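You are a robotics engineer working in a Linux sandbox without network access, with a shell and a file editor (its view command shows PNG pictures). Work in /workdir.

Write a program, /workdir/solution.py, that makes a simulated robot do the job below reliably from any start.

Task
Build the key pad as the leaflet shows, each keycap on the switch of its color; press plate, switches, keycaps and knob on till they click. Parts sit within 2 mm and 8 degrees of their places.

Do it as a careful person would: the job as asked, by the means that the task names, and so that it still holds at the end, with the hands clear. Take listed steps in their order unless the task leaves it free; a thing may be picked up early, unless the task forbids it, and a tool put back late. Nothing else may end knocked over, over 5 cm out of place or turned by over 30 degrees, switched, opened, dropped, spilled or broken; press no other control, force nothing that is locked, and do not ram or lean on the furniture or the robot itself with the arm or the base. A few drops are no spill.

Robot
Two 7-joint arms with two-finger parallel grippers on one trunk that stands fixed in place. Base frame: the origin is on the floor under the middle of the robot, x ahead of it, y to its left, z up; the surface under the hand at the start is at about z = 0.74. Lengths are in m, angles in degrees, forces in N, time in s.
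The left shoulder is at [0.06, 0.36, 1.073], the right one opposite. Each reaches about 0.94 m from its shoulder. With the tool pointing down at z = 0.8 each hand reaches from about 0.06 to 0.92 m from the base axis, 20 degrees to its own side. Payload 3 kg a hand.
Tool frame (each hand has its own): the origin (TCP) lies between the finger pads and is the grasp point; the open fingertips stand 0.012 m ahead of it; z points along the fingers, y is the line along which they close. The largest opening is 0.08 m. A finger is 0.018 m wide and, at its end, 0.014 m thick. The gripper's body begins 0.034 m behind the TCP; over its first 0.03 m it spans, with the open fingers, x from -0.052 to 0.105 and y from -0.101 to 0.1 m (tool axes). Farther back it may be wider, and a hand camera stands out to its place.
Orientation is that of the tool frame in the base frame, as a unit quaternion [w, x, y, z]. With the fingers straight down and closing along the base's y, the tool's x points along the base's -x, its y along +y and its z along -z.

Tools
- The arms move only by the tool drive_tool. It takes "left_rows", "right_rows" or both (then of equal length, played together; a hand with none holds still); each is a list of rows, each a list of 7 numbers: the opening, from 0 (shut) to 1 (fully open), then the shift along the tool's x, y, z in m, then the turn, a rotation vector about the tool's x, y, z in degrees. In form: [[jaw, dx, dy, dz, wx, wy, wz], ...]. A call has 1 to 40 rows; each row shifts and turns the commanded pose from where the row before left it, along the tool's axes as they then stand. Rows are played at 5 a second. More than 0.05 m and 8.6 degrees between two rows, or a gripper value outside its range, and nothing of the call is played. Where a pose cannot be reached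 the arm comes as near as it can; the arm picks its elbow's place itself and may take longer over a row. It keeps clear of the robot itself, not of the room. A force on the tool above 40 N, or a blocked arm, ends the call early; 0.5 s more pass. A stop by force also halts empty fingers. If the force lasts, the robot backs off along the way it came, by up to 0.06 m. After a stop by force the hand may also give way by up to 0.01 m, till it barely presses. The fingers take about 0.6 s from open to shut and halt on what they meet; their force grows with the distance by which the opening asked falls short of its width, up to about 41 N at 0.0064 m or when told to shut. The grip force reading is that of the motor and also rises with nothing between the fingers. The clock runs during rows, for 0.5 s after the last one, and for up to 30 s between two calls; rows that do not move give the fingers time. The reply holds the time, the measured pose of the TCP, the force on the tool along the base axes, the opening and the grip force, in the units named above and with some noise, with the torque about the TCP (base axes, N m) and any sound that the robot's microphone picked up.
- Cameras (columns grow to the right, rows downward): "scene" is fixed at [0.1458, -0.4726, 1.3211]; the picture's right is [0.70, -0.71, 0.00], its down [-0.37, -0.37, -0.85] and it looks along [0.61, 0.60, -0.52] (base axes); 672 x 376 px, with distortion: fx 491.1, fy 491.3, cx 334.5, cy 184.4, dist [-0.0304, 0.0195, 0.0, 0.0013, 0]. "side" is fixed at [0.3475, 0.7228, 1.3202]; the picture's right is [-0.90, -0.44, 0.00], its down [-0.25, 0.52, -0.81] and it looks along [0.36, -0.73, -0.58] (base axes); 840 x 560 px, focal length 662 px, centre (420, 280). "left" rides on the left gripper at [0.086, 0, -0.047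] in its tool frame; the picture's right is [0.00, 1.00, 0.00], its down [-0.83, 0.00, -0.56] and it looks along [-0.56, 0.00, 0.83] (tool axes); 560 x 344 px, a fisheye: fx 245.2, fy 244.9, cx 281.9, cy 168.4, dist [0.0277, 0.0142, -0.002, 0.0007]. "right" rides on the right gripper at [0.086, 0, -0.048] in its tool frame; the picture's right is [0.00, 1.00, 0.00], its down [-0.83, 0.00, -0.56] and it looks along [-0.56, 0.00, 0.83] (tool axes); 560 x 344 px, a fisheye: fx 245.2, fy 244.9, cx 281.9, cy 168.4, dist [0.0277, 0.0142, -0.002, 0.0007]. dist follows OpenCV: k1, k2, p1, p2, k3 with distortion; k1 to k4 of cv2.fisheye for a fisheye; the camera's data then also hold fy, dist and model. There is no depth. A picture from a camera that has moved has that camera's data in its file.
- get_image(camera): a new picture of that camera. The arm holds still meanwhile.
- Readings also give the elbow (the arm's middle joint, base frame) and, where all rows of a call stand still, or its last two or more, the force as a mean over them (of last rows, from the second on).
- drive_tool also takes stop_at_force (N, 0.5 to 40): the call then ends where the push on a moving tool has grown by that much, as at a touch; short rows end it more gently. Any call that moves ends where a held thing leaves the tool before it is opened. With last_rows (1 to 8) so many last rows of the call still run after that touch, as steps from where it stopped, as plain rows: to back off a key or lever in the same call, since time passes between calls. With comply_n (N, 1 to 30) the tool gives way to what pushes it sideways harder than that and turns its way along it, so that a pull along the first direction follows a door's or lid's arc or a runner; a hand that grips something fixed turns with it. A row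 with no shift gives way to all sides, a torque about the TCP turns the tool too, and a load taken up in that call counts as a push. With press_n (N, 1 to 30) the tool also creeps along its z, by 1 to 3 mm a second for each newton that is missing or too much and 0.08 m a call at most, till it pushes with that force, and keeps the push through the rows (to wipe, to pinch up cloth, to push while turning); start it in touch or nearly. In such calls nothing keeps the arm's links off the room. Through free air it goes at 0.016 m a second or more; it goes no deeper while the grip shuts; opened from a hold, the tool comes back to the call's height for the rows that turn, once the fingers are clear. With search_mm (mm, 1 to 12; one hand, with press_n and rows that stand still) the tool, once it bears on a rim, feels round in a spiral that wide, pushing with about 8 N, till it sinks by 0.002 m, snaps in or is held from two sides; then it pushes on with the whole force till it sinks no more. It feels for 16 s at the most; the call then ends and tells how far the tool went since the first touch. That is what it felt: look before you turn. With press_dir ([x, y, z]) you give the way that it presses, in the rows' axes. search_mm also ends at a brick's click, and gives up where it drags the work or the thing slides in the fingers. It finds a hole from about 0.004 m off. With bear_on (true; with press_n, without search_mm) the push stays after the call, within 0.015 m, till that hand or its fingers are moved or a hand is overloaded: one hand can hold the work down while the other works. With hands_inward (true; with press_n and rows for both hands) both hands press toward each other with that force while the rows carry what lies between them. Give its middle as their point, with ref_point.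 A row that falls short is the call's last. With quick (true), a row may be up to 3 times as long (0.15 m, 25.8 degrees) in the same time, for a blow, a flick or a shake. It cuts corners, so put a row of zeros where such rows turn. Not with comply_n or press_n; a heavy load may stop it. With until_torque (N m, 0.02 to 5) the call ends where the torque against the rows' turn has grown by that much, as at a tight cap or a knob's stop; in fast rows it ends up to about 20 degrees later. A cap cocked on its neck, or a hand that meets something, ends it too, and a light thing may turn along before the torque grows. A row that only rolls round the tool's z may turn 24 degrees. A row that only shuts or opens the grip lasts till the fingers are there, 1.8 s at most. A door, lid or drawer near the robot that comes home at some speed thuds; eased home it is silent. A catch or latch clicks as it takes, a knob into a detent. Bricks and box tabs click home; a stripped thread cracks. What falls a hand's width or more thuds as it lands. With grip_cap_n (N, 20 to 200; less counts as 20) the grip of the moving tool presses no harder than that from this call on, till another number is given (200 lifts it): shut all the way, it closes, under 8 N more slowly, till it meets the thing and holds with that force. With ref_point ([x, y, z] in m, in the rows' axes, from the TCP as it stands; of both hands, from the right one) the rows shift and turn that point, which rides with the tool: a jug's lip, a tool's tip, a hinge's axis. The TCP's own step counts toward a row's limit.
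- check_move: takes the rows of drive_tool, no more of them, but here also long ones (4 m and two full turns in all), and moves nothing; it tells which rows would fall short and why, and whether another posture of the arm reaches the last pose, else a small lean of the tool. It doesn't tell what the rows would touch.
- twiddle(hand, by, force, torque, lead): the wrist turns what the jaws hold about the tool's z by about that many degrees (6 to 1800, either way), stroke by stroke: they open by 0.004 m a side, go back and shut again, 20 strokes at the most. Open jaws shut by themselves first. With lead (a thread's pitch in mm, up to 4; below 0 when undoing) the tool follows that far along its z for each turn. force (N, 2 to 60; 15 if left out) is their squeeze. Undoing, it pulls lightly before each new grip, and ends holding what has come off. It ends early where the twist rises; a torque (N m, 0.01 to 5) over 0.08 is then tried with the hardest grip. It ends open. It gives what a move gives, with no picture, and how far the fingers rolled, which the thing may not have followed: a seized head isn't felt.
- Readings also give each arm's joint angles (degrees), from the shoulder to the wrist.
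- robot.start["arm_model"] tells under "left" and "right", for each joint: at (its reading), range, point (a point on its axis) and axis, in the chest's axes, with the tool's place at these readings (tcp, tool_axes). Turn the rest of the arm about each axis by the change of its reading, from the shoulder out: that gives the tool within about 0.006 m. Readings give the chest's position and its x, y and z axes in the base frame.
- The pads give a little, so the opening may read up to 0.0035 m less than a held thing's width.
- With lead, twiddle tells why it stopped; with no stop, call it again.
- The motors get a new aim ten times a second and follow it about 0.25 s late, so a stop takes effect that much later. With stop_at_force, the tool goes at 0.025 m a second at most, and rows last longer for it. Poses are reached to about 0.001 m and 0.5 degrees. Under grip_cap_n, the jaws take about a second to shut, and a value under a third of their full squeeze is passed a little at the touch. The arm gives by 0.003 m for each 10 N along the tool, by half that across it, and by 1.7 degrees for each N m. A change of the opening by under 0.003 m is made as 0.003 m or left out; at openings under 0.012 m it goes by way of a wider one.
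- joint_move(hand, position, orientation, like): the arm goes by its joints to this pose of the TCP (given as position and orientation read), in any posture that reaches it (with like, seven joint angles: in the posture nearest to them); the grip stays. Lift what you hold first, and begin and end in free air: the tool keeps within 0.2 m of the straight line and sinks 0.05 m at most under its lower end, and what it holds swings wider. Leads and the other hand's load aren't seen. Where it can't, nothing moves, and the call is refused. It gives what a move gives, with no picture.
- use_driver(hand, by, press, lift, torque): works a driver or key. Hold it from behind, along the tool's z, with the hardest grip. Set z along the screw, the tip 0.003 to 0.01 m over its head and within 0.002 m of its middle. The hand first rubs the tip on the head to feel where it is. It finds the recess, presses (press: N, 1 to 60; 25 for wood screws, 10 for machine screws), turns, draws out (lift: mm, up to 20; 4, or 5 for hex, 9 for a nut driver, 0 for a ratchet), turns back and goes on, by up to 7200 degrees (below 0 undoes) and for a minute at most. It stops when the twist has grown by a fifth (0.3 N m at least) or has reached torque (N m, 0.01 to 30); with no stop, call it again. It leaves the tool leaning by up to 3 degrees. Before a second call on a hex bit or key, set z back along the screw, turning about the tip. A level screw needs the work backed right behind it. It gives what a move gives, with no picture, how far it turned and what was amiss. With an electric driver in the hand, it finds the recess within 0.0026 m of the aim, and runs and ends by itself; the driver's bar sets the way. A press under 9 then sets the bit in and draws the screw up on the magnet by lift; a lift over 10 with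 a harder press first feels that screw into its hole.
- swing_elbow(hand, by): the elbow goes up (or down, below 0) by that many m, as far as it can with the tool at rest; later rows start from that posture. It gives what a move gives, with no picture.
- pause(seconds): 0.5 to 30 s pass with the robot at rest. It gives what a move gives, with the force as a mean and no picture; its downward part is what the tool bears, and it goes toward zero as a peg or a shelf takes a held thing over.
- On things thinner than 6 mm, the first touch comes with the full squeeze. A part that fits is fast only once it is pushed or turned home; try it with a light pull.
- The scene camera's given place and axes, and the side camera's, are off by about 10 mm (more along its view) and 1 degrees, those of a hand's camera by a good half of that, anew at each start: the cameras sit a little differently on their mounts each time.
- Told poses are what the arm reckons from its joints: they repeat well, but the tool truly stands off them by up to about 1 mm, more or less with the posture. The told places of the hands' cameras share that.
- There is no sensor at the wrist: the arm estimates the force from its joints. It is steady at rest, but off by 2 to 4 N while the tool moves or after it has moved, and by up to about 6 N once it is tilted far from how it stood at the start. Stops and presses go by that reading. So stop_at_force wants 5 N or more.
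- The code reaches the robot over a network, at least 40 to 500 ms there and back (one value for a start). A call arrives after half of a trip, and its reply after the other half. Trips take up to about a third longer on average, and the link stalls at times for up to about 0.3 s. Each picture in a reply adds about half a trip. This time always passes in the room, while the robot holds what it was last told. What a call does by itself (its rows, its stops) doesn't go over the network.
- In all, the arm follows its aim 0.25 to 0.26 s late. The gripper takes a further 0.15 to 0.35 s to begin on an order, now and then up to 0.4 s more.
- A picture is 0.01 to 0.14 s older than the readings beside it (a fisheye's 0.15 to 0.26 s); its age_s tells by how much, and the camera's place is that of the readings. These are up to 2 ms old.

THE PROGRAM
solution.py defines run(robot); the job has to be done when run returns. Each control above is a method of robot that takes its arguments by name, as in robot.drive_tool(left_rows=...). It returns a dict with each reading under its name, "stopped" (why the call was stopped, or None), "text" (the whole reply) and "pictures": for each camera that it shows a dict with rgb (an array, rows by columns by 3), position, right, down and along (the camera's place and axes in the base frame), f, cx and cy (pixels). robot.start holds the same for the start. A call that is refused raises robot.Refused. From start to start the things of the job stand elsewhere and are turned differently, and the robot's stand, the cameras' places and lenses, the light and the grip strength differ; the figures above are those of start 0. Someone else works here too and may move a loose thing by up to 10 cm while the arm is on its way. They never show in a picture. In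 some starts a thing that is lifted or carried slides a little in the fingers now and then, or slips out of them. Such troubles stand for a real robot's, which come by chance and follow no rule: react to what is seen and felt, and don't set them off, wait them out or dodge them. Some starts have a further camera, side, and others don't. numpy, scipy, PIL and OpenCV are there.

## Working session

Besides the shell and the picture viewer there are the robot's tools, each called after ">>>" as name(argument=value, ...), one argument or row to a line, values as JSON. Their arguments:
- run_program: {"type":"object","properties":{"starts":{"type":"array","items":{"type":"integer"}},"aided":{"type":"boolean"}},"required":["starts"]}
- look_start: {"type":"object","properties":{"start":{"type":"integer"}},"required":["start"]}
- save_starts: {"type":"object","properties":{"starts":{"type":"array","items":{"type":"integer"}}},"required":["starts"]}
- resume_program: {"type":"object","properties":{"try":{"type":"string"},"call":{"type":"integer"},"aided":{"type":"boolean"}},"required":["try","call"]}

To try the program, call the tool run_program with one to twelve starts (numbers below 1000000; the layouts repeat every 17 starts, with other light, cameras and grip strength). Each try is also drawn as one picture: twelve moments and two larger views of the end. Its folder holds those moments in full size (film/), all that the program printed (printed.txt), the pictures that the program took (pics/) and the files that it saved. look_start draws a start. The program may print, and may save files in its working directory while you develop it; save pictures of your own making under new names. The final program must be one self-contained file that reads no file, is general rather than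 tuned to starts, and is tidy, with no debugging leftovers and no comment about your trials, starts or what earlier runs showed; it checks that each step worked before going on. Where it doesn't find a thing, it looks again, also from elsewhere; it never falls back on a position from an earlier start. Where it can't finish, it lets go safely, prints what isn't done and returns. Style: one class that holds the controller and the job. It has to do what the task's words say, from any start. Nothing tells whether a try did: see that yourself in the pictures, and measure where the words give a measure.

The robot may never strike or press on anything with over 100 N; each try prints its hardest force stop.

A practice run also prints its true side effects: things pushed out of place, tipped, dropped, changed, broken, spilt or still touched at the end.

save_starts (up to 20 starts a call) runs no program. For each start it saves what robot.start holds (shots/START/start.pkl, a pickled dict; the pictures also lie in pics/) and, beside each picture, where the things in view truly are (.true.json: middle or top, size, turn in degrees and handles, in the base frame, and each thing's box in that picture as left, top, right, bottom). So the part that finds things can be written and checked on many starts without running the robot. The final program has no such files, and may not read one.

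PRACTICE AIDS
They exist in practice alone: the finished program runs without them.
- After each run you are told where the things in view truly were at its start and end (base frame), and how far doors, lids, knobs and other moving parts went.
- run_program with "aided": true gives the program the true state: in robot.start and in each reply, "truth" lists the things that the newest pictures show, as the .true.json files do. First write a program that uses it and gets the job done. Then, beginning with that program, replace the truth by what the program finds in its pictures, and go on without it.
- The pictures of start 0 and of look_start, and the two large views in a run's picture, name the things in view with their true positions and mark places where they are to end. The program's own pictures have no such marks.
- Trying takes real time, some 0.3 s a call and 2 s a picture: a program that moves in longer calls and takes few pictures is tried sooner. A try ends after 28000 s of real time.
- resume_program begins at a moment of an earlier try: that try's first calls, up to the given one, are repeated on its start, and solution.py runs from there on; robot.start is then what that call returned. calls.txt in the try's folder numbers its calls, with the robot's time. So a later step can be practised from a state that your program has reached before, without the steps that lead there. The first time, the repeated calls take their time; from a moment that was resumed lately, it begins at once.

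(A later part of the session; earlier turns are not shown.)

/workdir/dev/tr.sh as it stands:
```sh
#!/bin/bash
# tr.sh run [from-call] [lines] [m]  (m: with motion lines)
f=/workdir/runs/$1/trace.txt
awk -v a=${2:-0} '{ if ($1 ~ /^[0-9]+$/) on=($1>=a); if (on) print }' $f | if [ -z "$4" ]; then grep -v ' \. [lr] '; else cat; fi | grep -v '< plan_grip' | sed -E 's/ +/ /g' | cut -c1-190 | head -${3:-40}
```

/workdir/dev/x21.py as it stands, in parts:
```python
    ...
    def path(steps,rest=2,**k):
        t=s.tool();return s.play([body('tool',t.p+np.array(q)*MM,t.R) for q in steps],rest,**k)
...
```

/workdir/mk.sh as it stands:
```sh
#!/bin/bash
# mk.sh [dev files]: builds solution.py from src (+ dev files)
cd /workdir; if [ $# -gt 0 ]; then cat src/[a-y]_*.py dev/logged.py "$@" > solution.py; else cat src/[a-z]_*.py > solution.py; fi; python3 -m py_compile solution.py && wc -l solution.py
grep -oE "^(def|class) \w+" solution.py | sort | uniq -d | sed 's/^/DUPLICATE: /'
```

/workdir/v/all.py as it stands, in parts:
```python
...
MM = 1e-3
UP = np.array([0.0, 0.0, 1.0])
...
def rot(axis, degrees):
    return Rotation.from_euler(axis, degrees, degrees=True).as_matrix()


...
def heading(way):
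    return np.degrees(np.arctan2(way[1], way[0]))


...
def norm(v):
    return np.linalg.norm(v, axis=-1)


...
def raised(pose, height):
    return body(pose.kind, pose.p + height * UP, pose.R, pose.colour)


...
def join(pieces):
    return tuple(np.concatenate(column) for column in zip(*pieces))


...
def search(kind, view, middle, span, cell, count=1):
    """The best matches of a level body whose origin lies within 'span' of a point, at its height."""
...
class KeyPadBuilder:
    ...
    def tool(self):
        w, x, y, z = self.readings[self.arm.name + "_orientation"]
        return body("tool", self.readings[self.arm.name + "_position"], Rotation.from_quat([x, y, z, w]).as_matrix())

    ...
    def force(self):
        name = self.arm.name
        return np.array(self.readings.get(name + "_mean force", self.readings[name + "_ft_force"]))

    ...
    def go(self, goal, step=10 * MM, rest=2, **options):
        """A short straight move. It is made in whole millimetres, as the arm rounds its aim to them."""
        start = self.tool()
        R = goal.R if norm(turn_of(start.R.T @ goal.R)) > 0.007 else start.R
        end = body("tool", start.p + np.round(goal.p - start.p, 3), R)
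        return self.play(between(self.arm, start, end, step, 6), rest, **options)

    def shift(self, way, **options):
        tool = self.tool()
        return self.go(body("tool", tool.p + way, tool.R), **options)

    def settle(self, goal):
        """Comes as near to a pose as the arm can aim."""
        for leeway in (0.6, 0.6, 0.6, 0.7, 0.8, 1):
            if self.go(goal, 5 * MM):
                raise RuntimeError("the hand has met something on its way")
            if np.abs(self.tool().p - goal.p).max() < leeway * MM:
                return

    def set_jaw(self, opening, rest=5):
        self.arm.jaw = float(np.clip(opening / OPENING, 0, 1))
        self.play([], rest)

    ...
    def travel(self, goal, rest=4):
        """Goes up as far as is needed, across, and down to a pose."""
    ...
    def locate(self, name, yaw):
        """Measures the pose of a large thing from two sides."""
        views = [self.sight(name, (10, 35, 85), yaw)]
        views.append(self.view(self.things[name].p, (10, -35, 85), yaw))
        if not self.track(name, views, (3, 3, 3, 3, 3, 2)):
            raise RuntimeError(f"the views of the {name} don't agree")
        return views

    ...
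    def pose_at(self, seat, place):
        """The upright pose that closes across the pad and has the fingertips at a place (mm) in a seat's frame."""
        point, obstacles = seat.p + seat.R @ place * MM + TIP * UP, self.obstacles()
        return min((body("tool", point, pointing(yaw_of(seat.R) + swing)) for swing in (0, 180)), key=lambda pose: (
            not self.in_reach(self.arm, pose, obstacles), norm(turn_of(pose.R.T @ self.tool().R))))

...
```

```bash
cd /workdir/dev && cat x55.py; cat t_b5.py t_b4.py; python3 t_b5.py 076_start20 076_start21 076_start24 076_start26 076_start35 076_start8 2>&1 | cut -c1-220 | head -60
```

```text
def boff(s):
    T=s.truth;return (np.array(T['board']['centre'])-T['base']['centre'])@rot('z',T['board']['yaw'])*1e3
Logged.centre_board=lambda s: None
def shot(s,tag,both=False):
    V=[];s.arm.jaw=0
    for sw in((90,0) if both else (90,)):
        pad=s.things['plate'];P=pad.p+pad.R@np.array([-13,0,0])*MM;ob=s.obstacles()
        poses=[body('tool',P-pointing(yaw_of(pad.R)+sw+k)@np.array([50,0,38])*MM,pointing(yaw_of(pad.R)+sw+k)) for k in(0,180)]
        pose=min(poses,key=lambda p:(not s.is_free(p,ob),norm(turn_of(p.R.T@s.tool().R))))
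        if not s.is_free(pose,ob): continue
        s.travel(pose);s.tag='m%d %s'%(sw,tag);V.append(s.look())
    if not V or not s.track('plate',V,(4,4,.01,.01,.01,3)): s.locate('plate',heading(s.things['plate'].p-s.arm.shoulder))
    return boff(s)[2]<15.5
def pinch(s,x):
    seat,width=s.things['plate'],FITS['plate'].width
    s.arm.jaw=(width+12*MM)/OPENING
    pose=s.pose_at(seat,(x,0,-8));s.travel(raised(pose,24*MM),rest=5)
    if s.lower(pose)<2*MM: s.set_jaw(width-3*MM,4);s.set_jaw(width+12*MM,4)
    s.shift(24*MM*UP,step=8*MM)
def flush(s,end,depth):
    pad=s.things['plate'];s.arm.jaw=0;around=s.obstacles('plate')
    pose,way=s.pose_at(pad,(80*end,0,-depth)),-end*pad.R[:,0]
    if not(clearance(finger_boxes(pose,0,0),around)>1.5*MM and s.in_reach(s.arm,pose,around,STRETCH+.008)): return False
    s.travel(raised(pose,22*MM),rest=6);s.settle(raised(pose,12*MM))
    if s.lower(pose)<2*MM:
        s.shift(way*9*MM,step=MM,stop_at_force=10);pad.p=pad.p+way*max((s.tool().p-pose.p)@way-5*MM,0);s.shift(-way*4*MM)
    s.shift(22*MM*UP,step=7*MM);return True
def nudge(s,a):
    pad=s.things['plate'];way=pad.R@rot('z',a)[:,0]
    pose=s.pose_at(pad,(46,0,9));s.arm.jaw=.2
    s.travel(raised(pose,25*MM),rest=5);s.go(pose,4*MM);s.set_jaw(0,3);s.shift(way*3*MM,step=MM);s.set_jaw(.016,3);s.shift(25*MM*UP)
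def run(robot):
    s=Logged(robot);N=Counter()
    try:
        s.survey();any(s.attempt(s.prepare) for _ in range(3));s.read_leaflet();s.orient()
        s.todo=["board","plate"]+[f"{c} switch" for c in s.colours]
        while 'plate' in s.todo and s.robot.n<250: s.attempt(s.advance,s.todo[0])
        s.locate('plate',heading(s.things['plate'].p-s.arm.shoulder))
        if shot(s,'first',True): print('GLITCH at plate');return
        for k in range(8):
            a=(135,315,225,45)[k%4];end=(-1,1,-1,1)[k%4];depth=(7.7,9.2)[k//4]
            nudge(s,a)
            if shot(s,'nudge%d'%a,k<2): print('GLITCH at nudge',k);return
            for e in(end,-end):
                if flush(s,e,depth) and shot(s,'flush%d'%e): print('GLITCH at flush',k);return
            pinch(s,40)
            if shot(s,'pinch',k<4): print('GLITCH at pinch',k);return
        print('no glitch',s.pops)
    except Exception: traceback.print_exc(limit=-2)
    finally: s.save()
from t_b4 import *
for run in sys.argv[1:]:
    V=[v for v in load(run) if v.tag[:1]=='m' and v.tag[1] in '09'];line='';print(run)
    for v in V:
        set_mount(v,v.e['mount']);pad=v.e['things']['plate']
        m,eye=meas([v],pad,(2,2,0,0,0,0))
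        sw,tag=v.tag.split()
        if tag[:5] in('nudge',) and sw=='m90': print('  ',line);line=''
        line+=('%s %5.2f,%5.2f '%(tag[:1]+tag[5:],m[0],m[1]) if sw=='m90' else '(%5.2f,%5.2f) '%(m[0],m[1]))
    print('  ',line)
import sys
from tl import *
def meas(views,pad,slack=(2,2,0,0,0,1),walls=True):
    pad=copy(pad)
    fit([pad],views,(3,3,3,3,3,2),(),(8,5,3,2,1.5))
    b=placed(body('board',[0,0,-.005]),pad)
    W=[]
    for v in views:
        w=Record(**vars(v))
        if walls: w.blocks=v.blocks+[box(pad,*slab(66,3.5,-3,0,(0,y))) for y in(-25.5,25.5)]+[box(pad,*slab(66,8,-3,0))]+[box(pad,*slab(6,29,-3,0,(x,0))) for x in(-52,-26,0,26)]
        W.append(w)
    fit([b],W,slack,(),(3,2,1.5))
    r=relative(b,pad)
    return np.r_[(r.p+r.R@SHAFT-SHAFT)*1e3+[0,0,5],yaw_of(r.R),b.edges,b.score,pad.score],(views[0].p-pad.p)@pad.R*1e3
if __name__=='__main__':
  for run in sys.argv[1:]:
    V=[v for v in load(run,slice(0,85)) if v.e['pad']=='plate' and v.tag=='locate'];O=[]
    for v in V: set_mount(v,v.e['mount'])
    print(run)
    for k,(a,b) in enumerate(zip(V[::2],V[1::2])):
        if k>8: break
        m,eye=meas([a,b],b.e['things']['plate']);m2,_=meas([a,b],b.e['things']['plate'],(2,2,1,0,0,1))
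        print('  ','NT'[k%2==0],m.round(2),m2[:3].round(2),eye.round() if k==0 else '')
076_start20
   f  0.33,-0.45 ( 0.18,-0.21) 
   n135 -0.35, 0.15 (-0.14, 0.46) f-1  0.21, 0.14 f1  0.07, 0.60 p  0.07,-0.10 (-0.10, 0.22) 
   n315  0.47,-0.16 ( 0.33,-0.59) f1  0.02,-0.62 f-1  0.06,-0.15 p -0.03,-0.05 (-0.06,-0.44) 
   n225 -0.33, 0.17 f-1  0.22, 0.17 f1  0.07, 0.15 p  0.03, 0.27 ( 0.16, 0.05) 
   n45  0.55, 0.19 f1  0.02, 0.65 f-1  0.24, 0.21 p  0.03,-0.14 ( 0.06, 0.24) 
   n135 -0.31, 0.64 f-1  0.20, 0.16 f1  0.12, 0.19 p -0.06, 0.44 
   n315  0.52,-0.62 f1 -0.02,-0.14 f-1  0.10,-0.18 p -0.13,-0.04 
   n225 -0.33,-0.21 f-1  0.25,-0.63 f1 -0.03,-0.20 p  0.06,-0.46 
   n45  0.50, 0.64 f1  0.12, 0.19 f-1  0.14, 0.60 p -0.07, 0.04 
076_start21
   f -0.16,-0.09 (-0.11, 0.17) 
   n135 -0.32, 0.13 (-0.15, 0.37) f-1  0.28, 0.68 f1  0.24, 0.66 p  0.15, 0.53 ( 0.11, 0.14) 
   n315  0.57,-0.65 ( 0.28,-0.42) f1 -0.06,-0.65 f-1  0.23,-0.14 p  0.09, 0.06 ( 0.00,-0.27) 
   n225 -0.38,-0.63 f-1  0.09,-0.63 f1 -0.10,-0.63 p  0.06, 0.05 (-0.01,-0.38) 
   n45  0.60, 0.21 f1 -0.06, 0.17 f-1  0.04, 0.20 p  0.15, 0.56 (-0.10, 0.31) 
   n135 -0.37, 0.15 f-1  0.27, 0.66 f1  0.18, 0.61 p -0.11,-0.04 
   n315  0.50,-0.14 f1  0.11,-0.07 f-1  0.20,-0.05 p  0.18, 0.11 
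   n225 -0.35,-0.62 f-1  0.07,-0.57 f1  0.12,-0.12 p -0.09,-0.42 
   n45  0.69, 0.19 f1  0.17, 0.64 f-1  0.25, 0.12 p  0.32, 0.49 
076_start24
   f -0.18, 0.15 (-0.28, 0.40) 
   n135 -0.26, 0.17 (-0.13, 0.39) f-1  0.18, 0.13 f1 -0.05, 0.13 p -0.04,-0.17 (-0.12, 0.06) 
   n315  0.56,-0.62 ( 0.38,-0.44) f1  0.06,-0.57 f-1  0.29,-0.64 p  0.25,-0.63 ( 0.12,-0.26) 
   n225 -0.29,-0.67 f-1  0.13,-0.68 f1  0.07,-0.60 p -0.05,-0.40 (-0.10,-0.12) 
   n45  0.54, 0.13 f1  0.04, 0.19 f-1  0.14, 0.15 p  0.08,-0.18 ( 0.19, 0.00) 
   n135 -0.26, 0.16 f-1  0.19, 0.15 f1  0.03, 0.27 p -0.02,-0.09 
   n315  0.58,-0.64 f1  0.02,-0.59 f-1  0.22,-0.60 p  0.10,-0.59 
   n225 -0.30,-0.69 f-1  0.22,-0.65 f1  0.06,-0.62 p -0.06,-0.56 
   n45  0.59, 0.16 f1  0.05, 0.18 f-1  0.22, 0.21 p  0.22,-0.12 
076_start26
   f  0.05, 0.08 (-0.09, 0.02) 
   n135 -0.34, 0.33 (-0.05, 0.48) f-1  0.14, 0.29 f1  0.11, 0.58 p -0.25,-0.13 (-0.01, 0.01) 
   n315  0.45,-0.53 ( 0.44,-0.44) f1  0.13,-0.59 f-1  0.16,-0.28 p  0.17, 0.00 ( 0.24,-0.15) 
   n225 -0.34,-0.37 f-1  0.23,-0.29 f1  0.12,-0.58 p  0.13,-0.23 ( 0.21,-0.10) 
   n45  0.50, 0.64 f1 -0.05, 0.27 f-1  0.22, 0.23 p  0.10, 0.21 ( 0.20, 0.08) 
   n135 -0.30, 0.53 f-1  0.17, 0.28 f1  0.00, 0.55 p -0.14, 0.26 
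   n315  0.57,-0.58 f1  0.11,-0.29 f-1  0.26,-0.51 p  0.15, 0.02 
   n225 -0.30,-0.59 f-1  0.18,-0.37 f1  0.09,-0.61 p  0.10,-0.22 
   n45  0.55, 0.35 f1  0.03, 0.44 f-1 -0.60, 0.90 p  0.27,-0.18 
076_start35
   f  0.47, 0.04 ( 0.53, 0.30) 
   n135 -0.32, 0.18 (-0.41, 0.38) f-1  0.22, 0.20 p  0.21,-0.29 ( 0.21, 0.01) 
   n315  0.51,-0.40 ( 0.39,-0.36) f-1  0.46,-0.43 p  0.49,-0.31 ( 0.31,-0.25) 
   n225 -0.29,-0.60 f-1  0.27,-0.58 p  0.30,-0.30 ( 0.16,-0.25) 
   n45  0.51,-0.09 f-1  0.49, 0.01 p  0.45,-0.09 ( 0.53, 0.11) 
   n135 -0.31, 0.19 f-1  0.27, 0.17 p  0.10,-0.02 
   n315  0.55,-0.19 f-1  0.43,-0.11 p  0.46,-0.25 
   n225 -0.31,-0.66 f-1  0.27,-0.57 p  0.20,-0.46 
   n45  0.54, 0.24 f-1  0.43, 0.24 p  0.43, 0.09 
076_start8
   f -0.18,-0.09 (-0.19, 0.12) 
   n135 -0.37, 0.25 (-0.39, 0.42) f-1  0.11, 0.23 f1  0.02, 0.25 p -0.28, 0.06 ( 0.03, 0.14) 
   n315  0.50,-0.63 ( 0.30,-0.43) f1  0.02,-0.56 f-1  0.09,-0.58 p  0.12,-0.22 ( 0.17,-0.16) 
   n225 -0.34,-0.65 f-1  0.06,-0.63 f1 -0.11,-0.58 p -0.22,-0.45 (-0.07,-0.22) 
   n45  0.49, 0.25 f1 -0.00, 0.31 f-1  0.15, 0.20 p  0.07,-0.03 ( 0.06, 0.16) 
   n135 -0.28, 0.26 f-1  0.19, 0.23 f1 -0.05, 0.20 p -0.23, 0.13 
   n315  0.53,-0.65 f1 -0.00,-0.67 f-1  0.10,-0.57 p  0.20,-0.32 
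   n225 -0.37,-0.63 f-1  0.15,-0.71 f1 -0.09,-0.63 p  0.00,-0.27 
   n45  0.46, 0.26 f1 -0.02, 0.18 f-1  0.13, 0.17 p -0.07, 0.08 
```

```bash
cd /workdir/dev && cat > t_stage.py <<'EOF'
import sys,pickle,glob,numpy as np,os,re
# from the traces: how the plate's first feel_in went
for d in sorted(glob.glob('/workdir/runs/0[3-9]*_start*')):
    f=d+'/trace.txt'
    if not os.path.exists(f): continue
    L=open(f).read().splitlines();out=[];held=None
    for i,l in enumerate(L):
        if '< check_hold' in l: held=l.split('[<')[1].split()[0] if '[<' in l else None
        if '> feel_in' in l and held=='plate':
            z=float(re.search(r'<tool \[([^\]]*)\]',l).group(1).split()[2]);st=[]
            for m in L[i+1:]:
                if 'feel_in' in m: break
                if ' . ' in m and 'stopped' in m: st.append(round(float(re.search(r'\[([^\]]*)\]',m).group(1).split()[2])-z,1))
            out.append(st)
    if out: print(os.path.basename(d),out)
EOF
python3 t_stage.py | awk '{printf "%s | ", $0} END{print ""}' | sed 's/_start/_/g' | cut -c1-7000
```

```text
032_4 [[]] | 033_1 [[7.0]] | 033_11 [[2.9]] | 033_2 [[]] | 033_6 [[7.9, 4.9]] | 033_8 [[2.3]] | 033_9 [[6.4]] | 037_0 [[-14.0, -14.0]] | 037_1 [[6.6, 2.2, -8.6, -8.6]] | 037_10 [[-11.6, -11.6, -17.9, -17.9]] | 037_12 [[]] | 037_14 [[-10.0, -10.0]] | 037_3 [[1.3, -11.1, -11.2]] | 037_5 [[6.6, 2.3, -8.5, -8.5]] | 037_9 [[-14.2]] | 038_0 [[5.9]] | 038_12 [[6.4]] | 038_2 [[]] | 041_2 [[6.9, 2.6], [7.8, 7.6, 7.6, 7.3, 7.0, 6.8], [8.3, 8.0, 7.9, 3.8, 3.6], [7.4, 7.3, 7.2, 7.2, 7.0, 6.9], [7.6, 7.7, 7.4, 7.1, 6.7, 7.0], [8.0, 7.7, 7.6, 7.3, 7.2, 7.1], [8.0, 7.9, 7.8, 7.8, 7.5, 7.4], [7.5, 7.4, 7.2, 7.0, 6.9, 6.8], [8.0, 7.8, 7.8, 7.7, 7.7, 7.7], [8.1, 8.0, 7.8, 7.4, 7.3, 7.2], [8.2, 8.0, 7.9, 7.6, 7.5, 7.5], [7.3,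 7.4, 7.3, 7.0, 6.7, 6.6], [8.0, 8.0, 7.9, 7.8, 7.8, 7.8], [7.8, 7.6, 7.6, 7.3, 7.0, 6.9], [7.9, 7.8, 7.7, 7.4, 6.9, 6.7], [8.4, 8.3, 7.9, 7.6, 7.4, 7.7], [8.0, 7.7, 7.5, 7.4, 4.2, 3.7], [8.1, 8.0, 7.7, 4.5, 3.1]] | 041_4 [[3.5, 3.3, 3.1]] | 041_6 [[]] | 041_7 [[]] | 049_11 [[1.8]] | 049_13 [[]] | 049_15 [[6.3]] | 049_16 [[]] | 049_17 [[]] | 049_8 [[], [8.3, 8.3, 8.3, 8.3, 3.7, 3.6], [8.7, 8.5, 8.3, 7.9, 7.1, 5.0], [8.9, 8.8, 8.7, 5.5, 4.4, 4.4]] | 061_11 [[4.1]] | 061_13 [[5.8]] | 061_19 [[6.1, 1.8]] | 061_23 [[5.1]] | 061_25 [[]] | 061_27 [[]] | 067_18 [[]] | 067_22 [[5.4, 1.7]] | 067_29 [[2.0]] | 067_33 [[6.3, 3.6, 3.6, 3.0]] | 067_34 [[]] | 069_0 [[6.7]] | 069_13 [[2.4]] | 069_16 [[]] | 069_2 [[6.5]] | 069_20 [[]] | 069_26 [[]] | 069_28 [[6.3, 1.7]] | 069_8 [[2.0]] | 070_0 [[5.5]] | 070_13 [[]] | 070_14 [[]] | 070_16 [[]] | 070_2 [[2.0]] | 070_26 [[2.2]] | 070_4 [[]] | 070_8 [[]] | 071_0 [[]] | 071_13 [[]] | 071_14 [[]] | 071_16 [[]] | 071_2 [[]] | 071_20 [[]] | 071_26 [[2.2]] | 071_28 [[6.3]] | 071_4 [[3.2, 3.1]] | 071_8 [[2.5]] | 072_0 [[]] | 072_13 [[]] | 072_16 [[3.6, 3.0]] | 072_19 [[2.1]] | 072_2 [[]] | 072_25 [[3.7, 3.6, 3.5, 3.3, 3.5, 3.4], [6.0, 3.0]] | 072_26 [[6.0]] | 072_33 [[]] | 072_8 [[2.4]] | 074_0 [[1.9]] | 074_13 [[2.1]] | 074_16 [[]] | 074_19 [[5.7, 2.0]] | 074_2 [[5.6]] | 074_25 [[1.9]] | 074_26 [[6.2]] | 074_8 [[4.5]] | 075_20 [[]] | 075_21 [[2.4]] | 075_24 [[6.1]] | 075_26 [[]] | 075_28 [[5.4]] | 075_30 [[3.2]] | 075_31 [[6.8, 2.8]] | 075_32 [[5.8]] | 075_35 [[1.5]] | 075_40 [[2.4]] | 076_20 [[]] | 076_21 [[]] | 076_24 [[2.0]] | 076_26 [[6.4]] | 076_35 [[]] | 076_8 [[]] | 077_13 [[]] | 077_16 [[6.0]] | 077_20 [[]] | 077_21 [[5.7, 2.9], [7.5, 7.4, 7.3, 7.0, 6.7, 6.8], [7.8, 7.6, 7.3, 6.9, 6.5, 6.4], [7.7, 7.6, 7.4, 7.2, 6.8, 6.7]] | 077_24 [[6.1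, 2.0]] | 077_26 [[1.5]] | 077_3 [[]] | 077_35 [[]] | 
```

```bash
cd /workdir && dev/tr.sh 077_start20 107 70 m | grep -v -E 'match|locate|track' | cut -c1-150; cat dev/t_all.py | head -40
```

```text
 107 25 172 . l 1 [720.6 116.6 777.9] F [-0.2 -0.3 18.5] w0.0 
 108 25 173 . l 1 [720.6 116.6 777.9] F [-1.1 0. 20.5] w0.0 
 109 25 174 . l 1 [720.6 116.5 777.8] F [-2.1 0.5 22.4] w0.0 
 110 25 176 . l 1 [720.7 116.5 777.8] F [-3.1 0.9 24.3] w0.0 
 111 25 177 . l 1 [720.6 116.6 777.7] F [-1.7 -0.4 25.3] w0.0 
 112 25 178 . l 1 [720.6 116.5 777.7] F [-0.9 0.8 26.8] w0.0 
 113 25 179 . l 1 [720.6 116.5 777.6] F [-1.9 1.2 28.7] w0.0 
 114 25 180 . l 1 [720.4 116.6 777.3] F [-4.6 0.6 30.8] w0.0 ['heard: snap'] 
 115 25 182 . l 5 [720.2 116.8 777.3] F [ 1.6 -1.5 2.9] w0.0 
 115 25 182 < push True (0.1s)
 115 25 182 > correct_height [0.0007692]
 116 25 184 . l 5 [720.3 116.9 804.9] F [0. 0.4 0.3] w0.0 
 116 25 184 < press True (0.1s)
 116 25 184 > centre_board []
 117 25 186 . l 3 [717.1 160.4 793. ] F [-1.2 0.8 -0.1] w70.2 
 118 25 188 . l 3 [718.3 160.6 782.4] F [-1. 1.1 0.1] w70.2 
 119 25 189 . l 1 [716.9 160.6 781.4] F [-0.6 0.8 0.5] w70.2 
 120 25 190 . l 1 [718.4 160.7 781.3] F [-0.7 0.6 0.4] w70.2 
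 121 25 192 . l 1 [717.3 160.9 781. ] F [-1. 0.9 -0. ] w70.2 
 122 25 194 . l 6 [717.4 160.8 770. ] F [-1.1 0.8 0.6] w70.2 
 123 25 196 . l 0 [717.3 160.9 770.1] F [-1.4 1. 0.6] w57.7 
 124 25 197 . l 0 [717.3 160.8 770.1] F [-1.2 0.9 0.5] w69.7 
 125 25 199 . l 4 [717.5 161. 794.4] F [0.3 0.3 1. ] w69.7 
 126 25 201 . l 4 [722.2 72.4 793.8] F [-0.6 -0.2 -0.8] w69.7 
 127 25 203 . l 3 [721.9 72.6 781.8] F [ 0.4 -0.8 0.5] w69.7 
 128 25 205 . l 7 [721.9 72.4 769.4] F [0.2 0. 1. ] w69.7 
 129 25 207 . l 0 [721.9 72.4 769.6] F [-0. -0.4 1.3] w57.7 
 130 25 209 . l 0 [721.9 72.4 769.5] F [-0.2 -0.4 1.2] w69.7 
 131 25 211 . l 4 [721.9 72.1 793.6] F [-0.5 0. -1.1] w69.7 
 132 25 213 . l 3 [724.4 36.3 794. ] F [ 0.8 0.9 -0.7] w0.0 
 133 25 214 . l 3 [724.7 38. 781.5] F [-0.5 -0.7 0.3] w0.0 
 134 25 216 . l 1 [724.3 36.5 781.3] F [-0.3 -0.3 0.5] w0.0 
 135 25 218 . l 7 [724.4 36.6 769.9] F [-0.7 0.6 0.5] w0.0 
 136 25 221 . l 10 [723.9 43.6 770.6] F [-0.5 -4.6 -0.3] w0.0 
 137 25 222 . l 1 [724.3 41.8 769.8] F [-0.7 -0.3 0. ] w0.0 
 138 25 224 . l 4 [724. 42.1 793.9] F [-0.1 0.5 0.3] w0.0 
 139 25 228 . l 10 [715.1 198.1 793.4] F [0.3 0.3 0.1] w0.0 
 140 25 229 . l 3 [715.7 198.1 782.1] F [-0.3 -0.3 1. ] w0.0 
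 141 25 232 . l 7 [715.5 198.1 767.9] F [-0.1 -2.1 1.9] w0.0 
 142 25 235 . l 10 [717.1 191.7 768.8] F [-0.6 4. 1.6] w0.0 
 143 25 236 . l 1 [716.8 193.3 768.4] F [ 0. -0.8 0.5] w0.0 
 144 25 238 . l 4 [716.7 193.5 792.5] F [0.3 0.3 0.3] w0.0 
 145 25 241 . l 12 [717.7 79.7 879.6] F [-0.5 -1. 0.2] w0.0 
 146 25 242 . l 2 [717.2 80.5 850.7] F [-0.1 -0.1 0.4] w0.0 
 148 26 244 . l 3 [740.6 146.3 850.5] F [-0.3 -0.4 -0.4] w0.0 
 150 27 247 . l 5 [768.1 131.7 803.4] F [-1.2 -0.3 1. ] w0.0 
 152 28 251 . l 15 [720.1 79.4 833.1] F [0.7 0.3 0.5] w0.0 
 153 28 252 . l 2 [721.2 79.5 803.3] F [ 0.1 -0.2 1. ] w0.0 
 154 29 252 > hunt [knob]
 155 29 257 . l 19 [ 558.4 520. 1109.9] F [-0.5 -0.5 0.5] w0.0 
 156 29 258 . l 2 [ 560.3 519.3 1079.8] F [-1.4 0.7 -0.1] w0.0 
 156 29 258 > calibrate [right tray]
 157 29 262 . r 15 [ 673.8 -106.3 900.9] F [0.1 0.4 0.4] w80.1 
 159 30 265 . r 4 [708.8 -83.5 854. ] F [-0.7 -1.4 0.4] w80.1 
 161 31 268 . r 11 [755.1 -66.7 884. ] F [0.2 0.6 1. ] w80.1 
 162 31 269 . r 2 [755.5 -66.5 854.6] F [-1. 0.2 1.6] w80.1 
 164 32 272 . r 6 [617.5 -85.1 853.5] F [ 0.6 -1.4 -0.1] w80.1 
 166 33 275 . r 9 [ 645.9 -106.5 879.2] F [-0.7 0.2 0.6] w80.1 
 167 33 275 * swing_elbow right [ -8. 30. 30. 120. -20. 19. -98.] -> [ 2. 27. 21. 120. -8. 18. -107.] [-0.3 0.5 0. ]
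 168 33 277 . r 2 [ 645.8 -105.9 848.3] F [-1.2 0.8 -0.2] w80.1 
 170 34 281 . r 13 [ 689.8 -166.3 884.2] F [-1.4 0.8 -0.8] w80.1 
 171 34 281 * swing_elbow right [ -9. 36. 29. 101. -23. 49. -171.] -> [ -2. 34. 21. 102. -16. 48. -175.] [-0.1 -0.1 0. ]
 172 34 284 . r 2 [ 689.1 -165.4 854. ] F [-0.3 -0.6 0.8] w80.1 
 174 35 286 . r 5 [643.1 -55.2 853.9] F [-0.3 0.6 2. ] w80.1 
 176 36 288 . r 6 [696.4 -64.5 851.5] F [-0.2 -1. 1.7] w80.1 
"""all layouts: the chain of grips, drops and drags for every small part, from logged states + truth"""
from t_plan2 import *
import os
def latest(i):
    for run in sorted(os.listdir('/workdir/runs'),reverse=True):
        if 'start' in run and int(run.split('start')[1])%17==i and run[:3] in('033','035','037','041','049') and os.path.exists(f'/workdir/runs/{run}/log00.pkl'): return run
for i in map(int,sys.argv[1:]):
    run=latest(i)
    if not run: print(i,'no log');continue
    L=pickle.load(open(f'/workdir/runs/{run}/log00.pkl','rb'))['log'];k=next(k for k,e in enumerate(L) if len(e['todo'])>1)
    s,e=state(run,k);t0=time.time();out=[];del L
    T={}
    for f in glob.glob(f'/workdir/shots/{i}/pics/*.true.json'):
        j=json.load(open(f))
        for t in (j if isinstance(j,list) else j['things']): b=tbody(t);b.score=1;T[b.name]=b
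    for n in s.todo[2:]:
        if n in T: s.things[n]=T[n]
    if not s.can_work_on(s.things['base'],STRETCH+.006):
        s.arm=s.builder;around=s.obstacles('base','table');p=s.plan_drag('base',lambda b:s.can_work_on(b,STRETCH-.01) and clearance(boxes_of(b),around)>.01,s.builder);out.append('BASE %s'%(p and p[1]*1e3))
        if p: s.things['base'].p+=p[1]
    s.note_fitted('board');s.note_fitted('plate')
    def move(n):
        g=s.plan_grip(n,s.arms);s.arm=g.arm;s.arm.held=gripped(s.things.pop(n),g.pose,g.middle);put(s,raised(g.pose,.024),g.width-.0015)
        try: t1=time.time();pose=s.plan_drop();s.things[n]=placed(s.arm.held,pose);s.things[n].score=1;o.append('%s%.0f'%('B' if g.arm is s.builder else 'H',g.cost)+('(%.0f,%.0f t%.0f %.0fs)'%(*s.things[n].p[:2]*1e3,tilt_of(s.things[n].R),time.time()-t1) if time.time()-t1>4 or tilt_of(s.things[n].R)>3 else '')+('<%s>'%n[:3] if n!=s.todo[0] else ''))
        except RuntimeError: o.append('!NOPLACE');s.things[n]=placed(s.arm.held,g.pose)
        finally: s.arm.held=None
    def drag(n,suits,arm):
        p=s.plan_drag(n,suits,arm)
        if p: s.things[n].p+=p[1];o.append('DRAG%.0f'%(norm(p[1])*1e3))
        return bool(p)
    def shove(n):
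        p=s.things[n].kind in HEART and s.plan_shove(s.things[n])
        if p: s.things[n].p+=p[2];o.append('SHOVE%.0f'%(norm(p[2])*1e3))
        return bool(p)
    s.take=move;s.drag=drag;s.shove=shove
    for n in list(s.todo):
        o=[n[:2]+n.split()[-1][0]+':']
        if n not in s.things: out.append(o[0]+'?');s.things[n]=body(n.split()[-1],[0,0,0],colour=n.split()[0]);s.note_fitted(n);continue
        for step in range(6):
            g=s.plan_grip(n,s.arms)
```

```bash
cd /workdir && cat src/d_space.py; sed -n 140,175p src/a_geom.py
```

```text
# ---------------------------------------------------------------------------- room to move

# In mm: the gripper's body, its camera, the flange and the last link; the forearm with its bulge; the upper arm.
HAND_BULK = [((-46, -101, -110), (33, 101, -34)), ((33, -20, -46), (86, 20, -34)), ((-52, -20, -100), (106, 20, -46)),
             slab(50, 90, -150, -105), slab(50, 50, -270, -150)]
FOREARM_BULK = [((-390, -60, -62), (50, 60, 62)), ((-220, -130, -55), (50, 0, 55))]
UPPER_ARM_BULK = ((0, -110, -68), (380, 110, 68))


def finger_boxes(tool, narrow, wide):
    """The room that the fingers take between two openings."""
    a, b = narrow / 2 / MM, wide / 2 / MM
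    return [box(tool, (-w, s * (a + inner), z0), (w, s * (b + outer), z1)) for s in (-1, 1)
            for w, inner, outer, z0, z1 in ((9, 0, 14, -8, TIP / MM), (11, 4, 30, -40, -6))]


def clearance(boxes, obstacles, far=30 * MM):
    """The least gap between some boxes and a stack of others, below 0 where they overlap."""
    (pa, Ra, ha), (pb, Rb, hb) = stack(boxes), obstacles
    outside = np.abs(np.einsum("nmi,mij->nmj", pa[:, None] - pb, Rb)) - hb
    i, j = np.nonzero(norm(np.maximum(outside, 0)) - norm(ha)[:, None] < far)
    if not len(i):
        return far
    a, b = Ra[i].transpose(0, 2, 1), Rb[j].transpose(0, 2, 1)
    axes = np.concatenate([a, b, np.cross(a[:, :, None], b[:, None]).reshape(-1, 9, 3)], 1)
    size = norm(axes)
    apart = (np.abs(axes @ (pa[i] - pb[j])[..., None]) - np.abs(axes @ Ra[i]) @ ha[i][..., None]
             - np.abs(axes @ Rb[j]) @ hb[j][..., None])[..., 0]
    return min(far, np.where(size > 0.02, apart / np.maximum(size, 0.02), -1).max(1).min())


def pointing(yaw, lean=(0, 0, 0)):
    """The tool's axes: down, turned by yaw (at 0 its camera is toward the robot), then leant."""
    return turn(lean) @ rot("z", yaw) @ TOOL_DOWN


def yaw_and_lean(R):
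    axis = np.cross(-UP, R[:, 2])
    lean = unit(axis) * np.arctan2(norm(axis), -R[2, 2])
    return yaw_of(turn(-lean) @ R @ TOOL_DOWN), lean


def describe_arm(name, start):
    """An arm's measures, and the place of its camera in the tool's frame."""
    model = start["arm_model"][name]
    points = np.array(model["point"])
    chest = np.array(start["chest position"])
    back = (points[4] - model["tcp"]) @ np.array(model["tool_axes"][2])
    twist = np.sort(np.array(model["range"][6]) * -np.sign(np.dot(model["axis"][6], model["tool_axes"][2])))
    return Record(name=name, shoulder=chest + points[1], upper=norm(points[3] - points[1]),
                  fore=norm(points[4] - points[3]), length=-back, twist=twist,
                  offset=np.sqrt(norm(points[4] - model["tcp"]) ** 2 - back ** 2),
                  side=np.sign(points[1][1]), mount=np.zeros(6), level=None, jaw=1.0, held=None, view=None)


def is_too_far(arm, tool, stretch):
    return norm(tool.p - arm.length * tool.R[:, 2] - arm.shoulder) > stretch + arm.offset


def posture(arm, tool):
    """How the arm stands, elbow up, at a pose of the tool: stretch, bend of the wrist, twist of the last joint, links."""
    z = tool.R[:, 2]
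    flange = tool.p - arm.length * z
    forearm = unit(flange - arm.shoulder)
    for _ in range(3):
        pivot = unit(np.cross(forearm, z))
        wrist = flange - arm.offset * np.cross(z, pivot)
        stretch = norm(wrist - arm.shoulder)
        line = (wrist - arm.shoulder) / stretch
        along = (stretch ** 2 + arm.upper ** 2 - arm.fore ** 2) / (2 * stretch)
        elbow = arm.shoulder + line * along + unit(UP - line * line[2]) * np.sqrt(max(arm.upper ** 2 - along ** 2, 0))
        forearm = unit(unit(wrist - elbow) - 0.2 * UP)
    middle = arm.twist.mean()
    twist = middle + wrap(-np.degrees(np.arctan2(*(pivot @ tool.R)[:2])) - middle)
    upper = unit(elbow - arm.shoulder)
    outward = unit(np.cross(UP, line))
    links = [box(body("link", wrist, np.array([forearm, pivot * arm.side, np.cross(forearm, pivot)]).T), *corners)
             for corners in FOREARM_BULK]
    links.append(box(body("link", arm.shoulder, np.array([upper, outward, np.cross(upper, outward)]).T), *UPPER_ARM_BULK))
    return Record(stretch=stretch, bend=np.cross(forearm, z) @ outward, twist=twist, links=links, elbow=elbow)


def between(arm, a, b, shift, angle):
    """Poses from one to another in bounded steps, turning the way that the last joint allows."""
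    (yaw_a, lean_a), (yaw_b, lean_b) = yaw_and_lean(a.R), yaw_and_lean(b.R)
    twist = posture(arm, b).twist - posture(arm, a).twist
    swing = twist + wrap(yaw_b - yaw_a - twist)
    count = int(max(norm(b.p - a.p) / shift, np.hypot(swing, np.degrees(norm(lean_b - lean_a))) / angle)) + 1
    return [body("tool", a.p + s * (b.p - a.p), pointing(yaw_a + s * swing, lean_a + s * (lean_b - lean_a)))
            for s in np.arange(1, count + 1) / count]


def lowest(boxes):
    middles, R, half = stack(boxes)
    return (middles[:, 2] - (np.abs(R[:, 2]) * half).sum(1)).min()


def rightings(held):
    """The leans of the tool about its closing line, those first at which what it holds is most upright."""
    return sorted(range(LEANS[0], LEANS[1] + 1, 2), key=lambda lean: tilt_of(TOOL_DOWN @ rot("y", lean) @ held.R))


def grips_of(part):
    """The ways to take a part, with their costs. With a square grip it can be put into its seat."""
    sizes, large, upright = FITS[part.kind], part.kind not in HEART, tilt_of(part.R) < 25
    swings = range(0, 360, 180 if large else 15 if part.kind == "knob" else 90)
    shifts = (0, 12, -12, 25, -25, 38, -38) if large else (0, 2, -2, 4, -4, 7, -7)
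    skews = (0, 6, -6, 12, -12, 18, -18) if large and upright else (0, 18, -18, 35, -35) if part.kind in TAPERS else (0,)
    loose = sizes.depths[1:] if large else sizes.depths if upright else np.array([2.5, 1, -0.6]) * MM
    if upright and part.kind == "switch":
        loose = [3.3 * MM, *loose]
    grips = []
    for swing, skew, lean in product(swings, skews, (0, -8, 8, -15, 15, -22, 22, 26, 30, 38, *LEANS)):
        R = part.R @ rot("z", swing) @ TOOL_DOWN
        slant = 0 if upright else np.degrees(np.arcsin(abs(R[2, 1])))
        if slant > (8 if part.kind == "knob" else 46):
            continue
        R = (R if upright else pointing(heading(R[:, 1]) - 90)) @ rot("x" if large else "z", skew) @ rot("y", lean)
        up = part.R[:, 2] @ R
        pitch = np.degrees(np.arctan2(up[0], -up[2]))
        cost = (abs(skew) + slant) / 4 + (abs(lean) / 12 if upright else max(pitch - LEANS[1], LEANS[0] - pitch, 0) / 2)
        width = sizes.width * (1 if part.kind == "knob" else np.abs(R[:, 1] @ part.R) @ [1, 1, 0.8 * (not large)])
        ahead, aside, tips = R[:, 2], (part.R if large else R)[:, 0], part.p + part.R[:, 2] * sizes.waist
        if large:
            tips = tips + ahead * abs(ahead @ part.R[:, 1]) * sizes.width / 2
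        elif upright:
            # Leaning fingers grip with their lowest corner, so that has to come toward the part's middle.
            ahead, aside, slope = -part.R[:, 2], np.cross(R[:, 1], -part.R[:, 2]), R[:, 2] - up[2] * part.R[:, 2]
            tips = tips + 9 * MM * (slope - norm(slope) * ahead)
        exact = sizes.depths if upright and lean == skew == 0 else []
        for (rank, depth), shift in product([*enumerate(exact), *enumerate(loose, len(exact))], shifts):
            grips.append(Record(p=tips + ahead * depth + aside * shift * MM - TIP * R[:, 2], R=R, span=width,
                                width=min(sizes.width, width), middle=sizes.waist * UP,
                                deeper=large * (sizes.depths[0] - depth), square=rank < len(exact) and abs(shift) != 7,
                                awkward=not large and (skew != 0 or upright and abs(lean) > 15),
                                cost=cost + rank * (1 + abs(lean) / 8) + abs(shift) / (15 if large else 2)))
    for swing, lean in product(range(0, 360, 90), (0, -15, 15) if part.kind == "board" else ()):
        R, middle = part.R @ rot("z", swing) @ TOOL_DOWN @ rot("y", lean), SHAFT + 4 * MM * UP
        grips.append(Record(p=part.p + part.R @ middle + R[:, 2] * ((2 - abs(lean) / 7) * MM - TIP), R=R, width=14 * MM,
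                            span=14 * MM, middle=middle, deeper=0, square=False, awkward=False, cost=abs(lean) / 5))
    return grips


def gripped(part, tool, middle):
    """A part in the tool's frame, once the fingers have centred a point of it and turned its sides their way."""
    held = relative(part, tool)
    centred = (held.p + held.R @ middle) * [1, 0, 1]
    if part.kind != "knob":
        side = max((sign * axis for axis in held.R.T[:2] for sign in (1, -1)), key=lambda axis: axis[1])
        held.R = turn(unit(np.cross(side, [0, 1, 0])) * np.arccos(min(side[1], 1))) @ held.R
    held.p = centred - held.R @ middle
    return held
        "tray": [slab(104.6, 89.6, 0, 4)] + [slab(2.3, 89.6, 0, 9.2, (s * 102.3, 0)) for s in (-1, 1)]
                + [slab(104.6, 2.3, 0, 9.2, (0, s * 87.3)) for s in (-1, 1)],
        "ribs": [slab(22.5, 3, 0, 13, at) for at in product((-48, 48), (-50, -29.5, 29.5, 50))],
        "base": [slab(73, 37, 0, 14.5)] + [slab(3, 3, 14.5, 29, post / MM) for post in POSTS],
        "board": [slab(66, 29, -2, 0), slab(7, 7, 0, 7, SHAFT / MM), slab(3, 3, 7, 21, SHAFT / MM)],
        "plate": [slab(66, 29, -3, 0)],
        "switch": [slab(7.8, 7.8, 0, 11), slab(2.2, 2.2, 11, 15)],
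        "keycap": [slab(9, 9, 0, 9.9)],
        "knob": [slab(10.2, 10.2, 0, 16.5)]}


def box(frame, low, high):
    """A box given by two corners (mm) in a frame: its middle, its axes and its half sizes."""
    low, high = np.array(low) * MM, np.array(high) * MM
    return frame.p + frame.R @ ((low + high) / 2), frame.R, np.abs(high - low) / 2


def boxes_of(*things):
    boxes = []
    for thing in things:
        if thing.kind == "leaflet":
            sheet = body("sheet", thing.p, thing.R @ turn([-LEAFLET_LEAN, 0, 0]))
            boxes += [box(sheet, (-215, -4, 0), (215, 10, 300)), box(sheet, (-215, 0, 0), (215, 110, 200))]
        else:
            boxes += [box(thing, *corners) for corners in BULK[thing.kind]]
    return boxes


def stack(boxes):
    return tuple(np.array(column) for column in zip(*boxes))


def hidden(eye, points, boxes):
    """Which points the boxes hide from the eye; a box that is only grazed hides nothing."""
    if not boxes:
        return np.zeros(len(points), bool)
```

```bash
cd /workdir && cat dev/mkres.py; cat dev/x32.py; grep -h "heard: snap" runs/07[4567]_start20/trace.txt | head -20 | cut -c1-120; for r in 075 076; do grep -m1 -B3 "heard: snap" runs/${r}_start20/trace.txt; grep -m1 "> push" runs/${r}_start20/trace.txt; done; cat dev/ed.py
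```

```text
"""mkres.py run picture-index|c<call> script.py : builds solution.py that restores the logged state; prints the call to resume from"""
import sys,pickle,base64,subprocess,zlib
run,k,script=sys.argv[1:4]
import glob
L=[e for f in sorted(glob.glob(f'/workdir/runs/{run}/log*.pkl')) for e in pickle.load(open(f,'rb'))['log']]
e=[x for x in L if x['call']<=int(k[1:])][-1] if k[0]=='c' else L[int(k)]
st={a:e.get(a) for a in 'things held pad colours todo arms builder arm'.split()}
open('/workdir/v/state.py','w').write('''
STATE=%r
def restore(robot):
    import base64,zlib
    e=pickle.loads(zlib.decompress(base64.b64decode(STATE)));s=Logged(robot)
    s.things=e['things'];s.pad=e['pad'];s.colours=e['colours'];s.todo=e['todo']
    for a in s.arms:
        a.mount[:],a.level,a.jaw=e['arms'][a.name]
        if a.name==e['builder']: s.builder=a
        else: s.helper=a
    for a in s.arms:
        s.arm=a;s.look()
    s.arm=[a for a in s.arms if a.name==e['arm']][0];s.arm.held=e['held']
    return s
def run(robot):
    s=restore(robot)
    try: script(s)
    except Exception: traceback.print_exc(limit=-3)
    finally: s.save();print('calls',s.robot.n,'todo',s.todo[:2])
'''%base64.b64encode(zlib.compress(pickle.dumps(st))).decode())
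subprocess.run(['/workdir/mk.sh','/workdir/v/state.py',script]);print('call',e['call'],'t',e['t'],e['tag'])
def script(s):
    s.cap=260;name=s.todo[0]
    while name in s.todo and s.spent[name]<PATIENCE:
        s.spent[name]+=1;s.attempt(s.advance,s.todo[0])
 122   25   200         . l 1 [718.8 116.8 776.7] F [-3.7  0.6 21.6] w0.0 ['heard: snap'] 
 186   42   371     . l 1 [732.3 161.6 779.6] F [ 2.2  2.8 16.2] w12.5 ['heard: snap'] 
 222   46   435     . l 1 [733.5 130.6 778.7] F [ 0.4 -1.4 25.4] w12.5 ['heard: snap'] 
 277   53   539     . l 1 [734.3 105.7 778.8] F [ 0.9  0.8 25.7] w12.5 ['heard: snap'] 
 305   57   594     . l 1 [700.6 155.7 778.5] F [ 1.6 -2.8 10.4] w12.5 ['heard: snap'] 
 392   72   778     . l 1 [702.2 131.  778.8] F [ 0.6  1.7 16. ] w12.5 ['heard: snap'] 
 423   76   832     . l 1 [703.4 104.8 778.5] F [-1.1  0.  15.8] w12.5 ['heard: snap'] 
 476   82   937     . l 1 [730.6 157.  785.3] F [-0.7 -1.4 13.4] w16.9 ['heard: snap'] 
 509   86   996     . l 1 [732.3 131.3 785.2] F [-3.5  2.9 24. ] w16.9 ['heard: snap'] 
 541   90  1045     . l 1 [734.  103.9 785.5] F [-0.9 -0.4 24.9] w16.9 ['heard: snap'] 
 592   97  1144     . l 1 [700.1 155.  785.8] F [-1.7  2.3 14. ] w16.9 ['heard: snap'] 
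 617  101  1187     . l 1 [703.9 101.8 787.2] F [ 0.7 -0.   2.5] w16.9 ['heard: snap'] 
 621  101  1192     . l 1 [703.6 101.9 785.9] F [-1.8 -0.2 13.9] w16.9 ['heard: snap'] 
 684  107  1308         . l 1 [699.3 129.  794.3] F [-0.8  1.3 20.7] w0.0 ['heard: snap'] 
 686  107  1310         . l 1 [699.  129.1 793. ] F [-2.7  2.2 26.2] w0.0 ['heard: snap, pop'] 
 780  124  1489     . l 1 [720.1  69.2 787. ] F [-2.   2.2 25.2] w19.5 ['heard: snap'] 
1142  150  1990       . l 1 [701.6 128.3 793.2] F [-4.9  1.4 29.3] w0.0 ['heard: snap'] 
 104   25   166         . l 1 [719.9 117.6 776.8] F [-1.8  0.7 22.6] w0.0 ['heard: snap'] 
 114   25   180         . l 1 [720.4 116.6 777.3] F [-4.6  0.6 30.8] w0.0 ['heard: snap'] 
 314   59   611     . l 1 [720.6  70.5 786.9] F [ 2.2 -3.6 23.5] w19.2 ['heard: snap'] 
 119   25   197         . l 1 [719.1 116.6 777.9] F [-2.   2.3 18.8] w0.0  
 120   25   198         . l 1 [719.1 116.6 777.8] F [-2.6  0.2 20.3] w0.0  
 121   25   199         . l 1 [719.1 116.6 777.8] F [-2.6  0.2 20.2] w0.0  
 122   25   200         . l 1 [718.8 116.8 776.7] F [-3.7  0.6 21.6] w0.0 ['heard: snap'] 
 104   25   179       > push [<tool [718.99 117.18 776.61] y93.0 t180.0 s0.00>, 1]
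 101   25   162         . l 1 [720.1 117.4 777.9] F [ 1.  -0.2 18.1] w0.0  
 102   25   163         . l 1 [720.2 117.4 777.9] F [ 0.2  0.1 19.6] w0.0  
 103   25   164         . l 1 [720.2 117.4 777.9] F [-0.8  0.4 21.5] w0.0  
 104   25   166         . l 1 [719.9 117.6 776.8] F [-1.8  0.7 22.6] w0.0 ['heard: snap'] 
  88   25   147       > push [<tool [719.03 117.47 776.61] y93.4 t180.0 s0.00>, 1]
def sub(f,a,b):
    f={'a':'src/a_geom.py','b':'src/b_search.py','c':'src/c_parts.py','d':'src/d_space.py','e':'src/e_move.py','f':'src/f_look.py','g':'src/g_grasp.py','h':'src/h_job.py','L':'dev/logged.py'}.get(f,f)
    f='/workdir/'+f;s=open(f).read();assert s.count(a)==1,(f,a,s.count(a));open(f,'w').write(s.replace(a,b))
def between(f,a,b,new):
    f={'a':'src/a_geom.py','b':'src/b_search.py','c':'src/c_parts.py','d':'src/d_space.py','e':'src/e_move.py','f':'src/f_look.py','g':'src/g_grasp.py','h':'src/h_job.py','L':'dev/logged.py'}.get(f,f)
    f='/workdir/'+f;s=open(f).read();i=s.index(a);j=s.index(b,i+1) if b else len(s);open(f,'w').write(s[:i]+new+s[j:])
```

```bash
cd /workdir && cat > dev/x57.py <<'EOF'
def boff(s):
    T=s.truth;return (np.array(T['board']['centre'])-T['base']['centre'])@rot('z',T['board']['yaw'])*1e3
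def script(s):
    s.cap=400;s.clicks=1;s.pops=0
    pad=s.things[s.pad];print('offset',boff(s))
    if boff(s)[2]>15.5: print('no jump');return
    top=0 if s.pad=='plate' else 25
    way=-pad.R[:,0]*np.sign(boff(s)[0])
    for down in (14,24):
        pose=s.pose_at(pad,(46,0,top+5));s.arm.jaw=.25
        s.travel(raised(pose,25*MM),rest=5);s.settle(raised(pose,14*MM));s.go(pose,4*MM);s.set_jaw(.002,4);s.set_jaw(0,3)
        idle=s.force();total=np.zeros(3);p0=s.tool().p
        while s.force()[2]-idle[2]<down and total[2]>-.025:
            load=s.force()-idle;step=np.r_[np.round(load[:2]/4),-2]*MM;total+=step
            if s.shift(step): break
        print('down',s.tool().p*1e3,s.force()-idle);p1=s.tool().p;out=[]
        for k in range(10):
            step=np.round(way*(k+1)*MM,3)-np.round(way*k*MM,3)
            if s.force()[2]-idle[2]<down-1: step[2]=-MM
            total+=step
            if s.shift(step): break
            f=s.force()-idle;out.append('%.1f/%.0f/%.0f'%((s.tool().p-p1)@way*1e3,-f@way,f[2]))
            if (s.tool().p-p1)@way>4*MM or norm(s.force())>36: break
        print(' '.join(out))
        s.shift(s.tool().p-p0-total,step=3*MM);s.set_jaw(.02);s.shift(30*MM*UP)
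        s.locate(s.pad,heading(pad.p-s.arm.shoulder));pad=s.things[s.pad];print('offset',boff(s),s.clicks,s.pops)
        if boff(s)[2]>15.5: return
EOF
python3 dev/mkres.py 077_start20 26 dev/x57.py
```

```text
2040 solution.py
call 149 t 244.5 locate
```

>>> resume_program(
  try="077_start20",
  call=149,
  aided=true,
)

```text
start 20: the program ran to its end; ended at 334 s after 63 calls; force stops 0; side effects: none; picture: runs/078_start20/film.png
truly, at the start (base frame, m): pad base middle [0.72, 0.118, 0.754], turned -87.0 degrees; pad circuit board middle [0.746, 0.308, 0.768], turned -92.0 degrees; switch plate middle [0.651, 0.312, 0.757], turned -92.0 degrees; red switch middle [0.607, -0.064, 0.752], turned 87.0 degrees; yellow switch middle [0.615, -0.125, 0.752], turned -90.0 degrees; blue switch middle [0.658, -0.161, 0.752], turned -8.0 degrees; green switch middle [0.646, -0.045, 0.752], turned -38.0 degrees; orange switch middle [0.684, 0.009, 0.748], turned 90.0 degrees; purple switch middle [0.615, -0.081, 0.752], turned -90.0 degrees; red keycap middle [0.608, -0.156, 0.749], turned -7.0 degrees; yellow keycap middle [0.685, -0.082, 0.749], turned 14.0 degrees; blue keycap middle [0.739, -0.026, 0.749], turned 11.0 degrees; green keycap middle [0.722, -0.096, 0.749], turned 85.0 degrees; orange keycap middle [0.677, -0.126, 0.749], turned -29.0 degrees; purple keycap middle [0.68, -0.045, 0.749], turned -165.0 degrees; volume knob middle [0.733, -0.162, 0.752], turned 115.0 degrees
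truly, at the end (base frame, m): pad base middle [0.718, 0.12, 0.754], turned -88.0 degrees; pad circuit board middle [0.718, 0.119, 0.769], turned -88.0 degrees; switch plate middle [0.718, 0.12, 0.763], turned -88.0 degrees; red switch middle [0.607, -0.064, 0.752], turned 87.0 degrees; yellow switch middle [0.615, -0.125, 0.752], turned -90.0 degrees; blue switch middle [0.658, -0.161, 0.752], turned -8.0 degrees; green switch middle [0.646, -0.045, 0.752], turned -38.0 degrees; orange switch middle [0.684, 0.009, 0.748], turned 90.0 degrees; purple switch middle [0.615, -0.081, 0.752], turned -90.0 degrees; red keycap middle [0.608, -0.156, 0.749], turned -7.0 degrees; yellow keycap middle [0.685, -0.082, 0.749], turned 14.0 degrees; blue keycap middle [0.739, -0.026, 0.749], turned 11.0 degrees; green keycap middle [0.722, -0.096, 0.749], turned 85.0 degrees; orange keycap middle [0.677, -0.126, 0.749], turned -29.0 degrees; purple keycap middle [0.68, -0.045, 0.749], turned -165.0 degrees; volume knob middle [0.733, -0.162, 0.752], turned 115.0 degrees
offset [ 2.  -0.1 15. ]
down [721.2  69.7 783.1] [-2.18  1.43 16.33]
-0.0/1/16 0.1/3/15 0.1/4/16 0.1/6/15 0.2/8/14 0.3/11/14 0.4/11/14 0.8/13/13 1.0/13/13 2.7/13/12
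offset [ 2.   -0.07 15.  ] 1 0
down [719.4  72.4 782.2] [-1.18  1.29 25.01]
0.0/1/24 0.0/1/24 0.0/4/24 0.1/6/23 0.2/8/22 0.2/8/25 0.3/10/24 0.4/13/23 0.6/13/24 0.7/16/21
offset [ 1.   -0.03 15.  ] 1 0
calls 63 todo ['knob']
```

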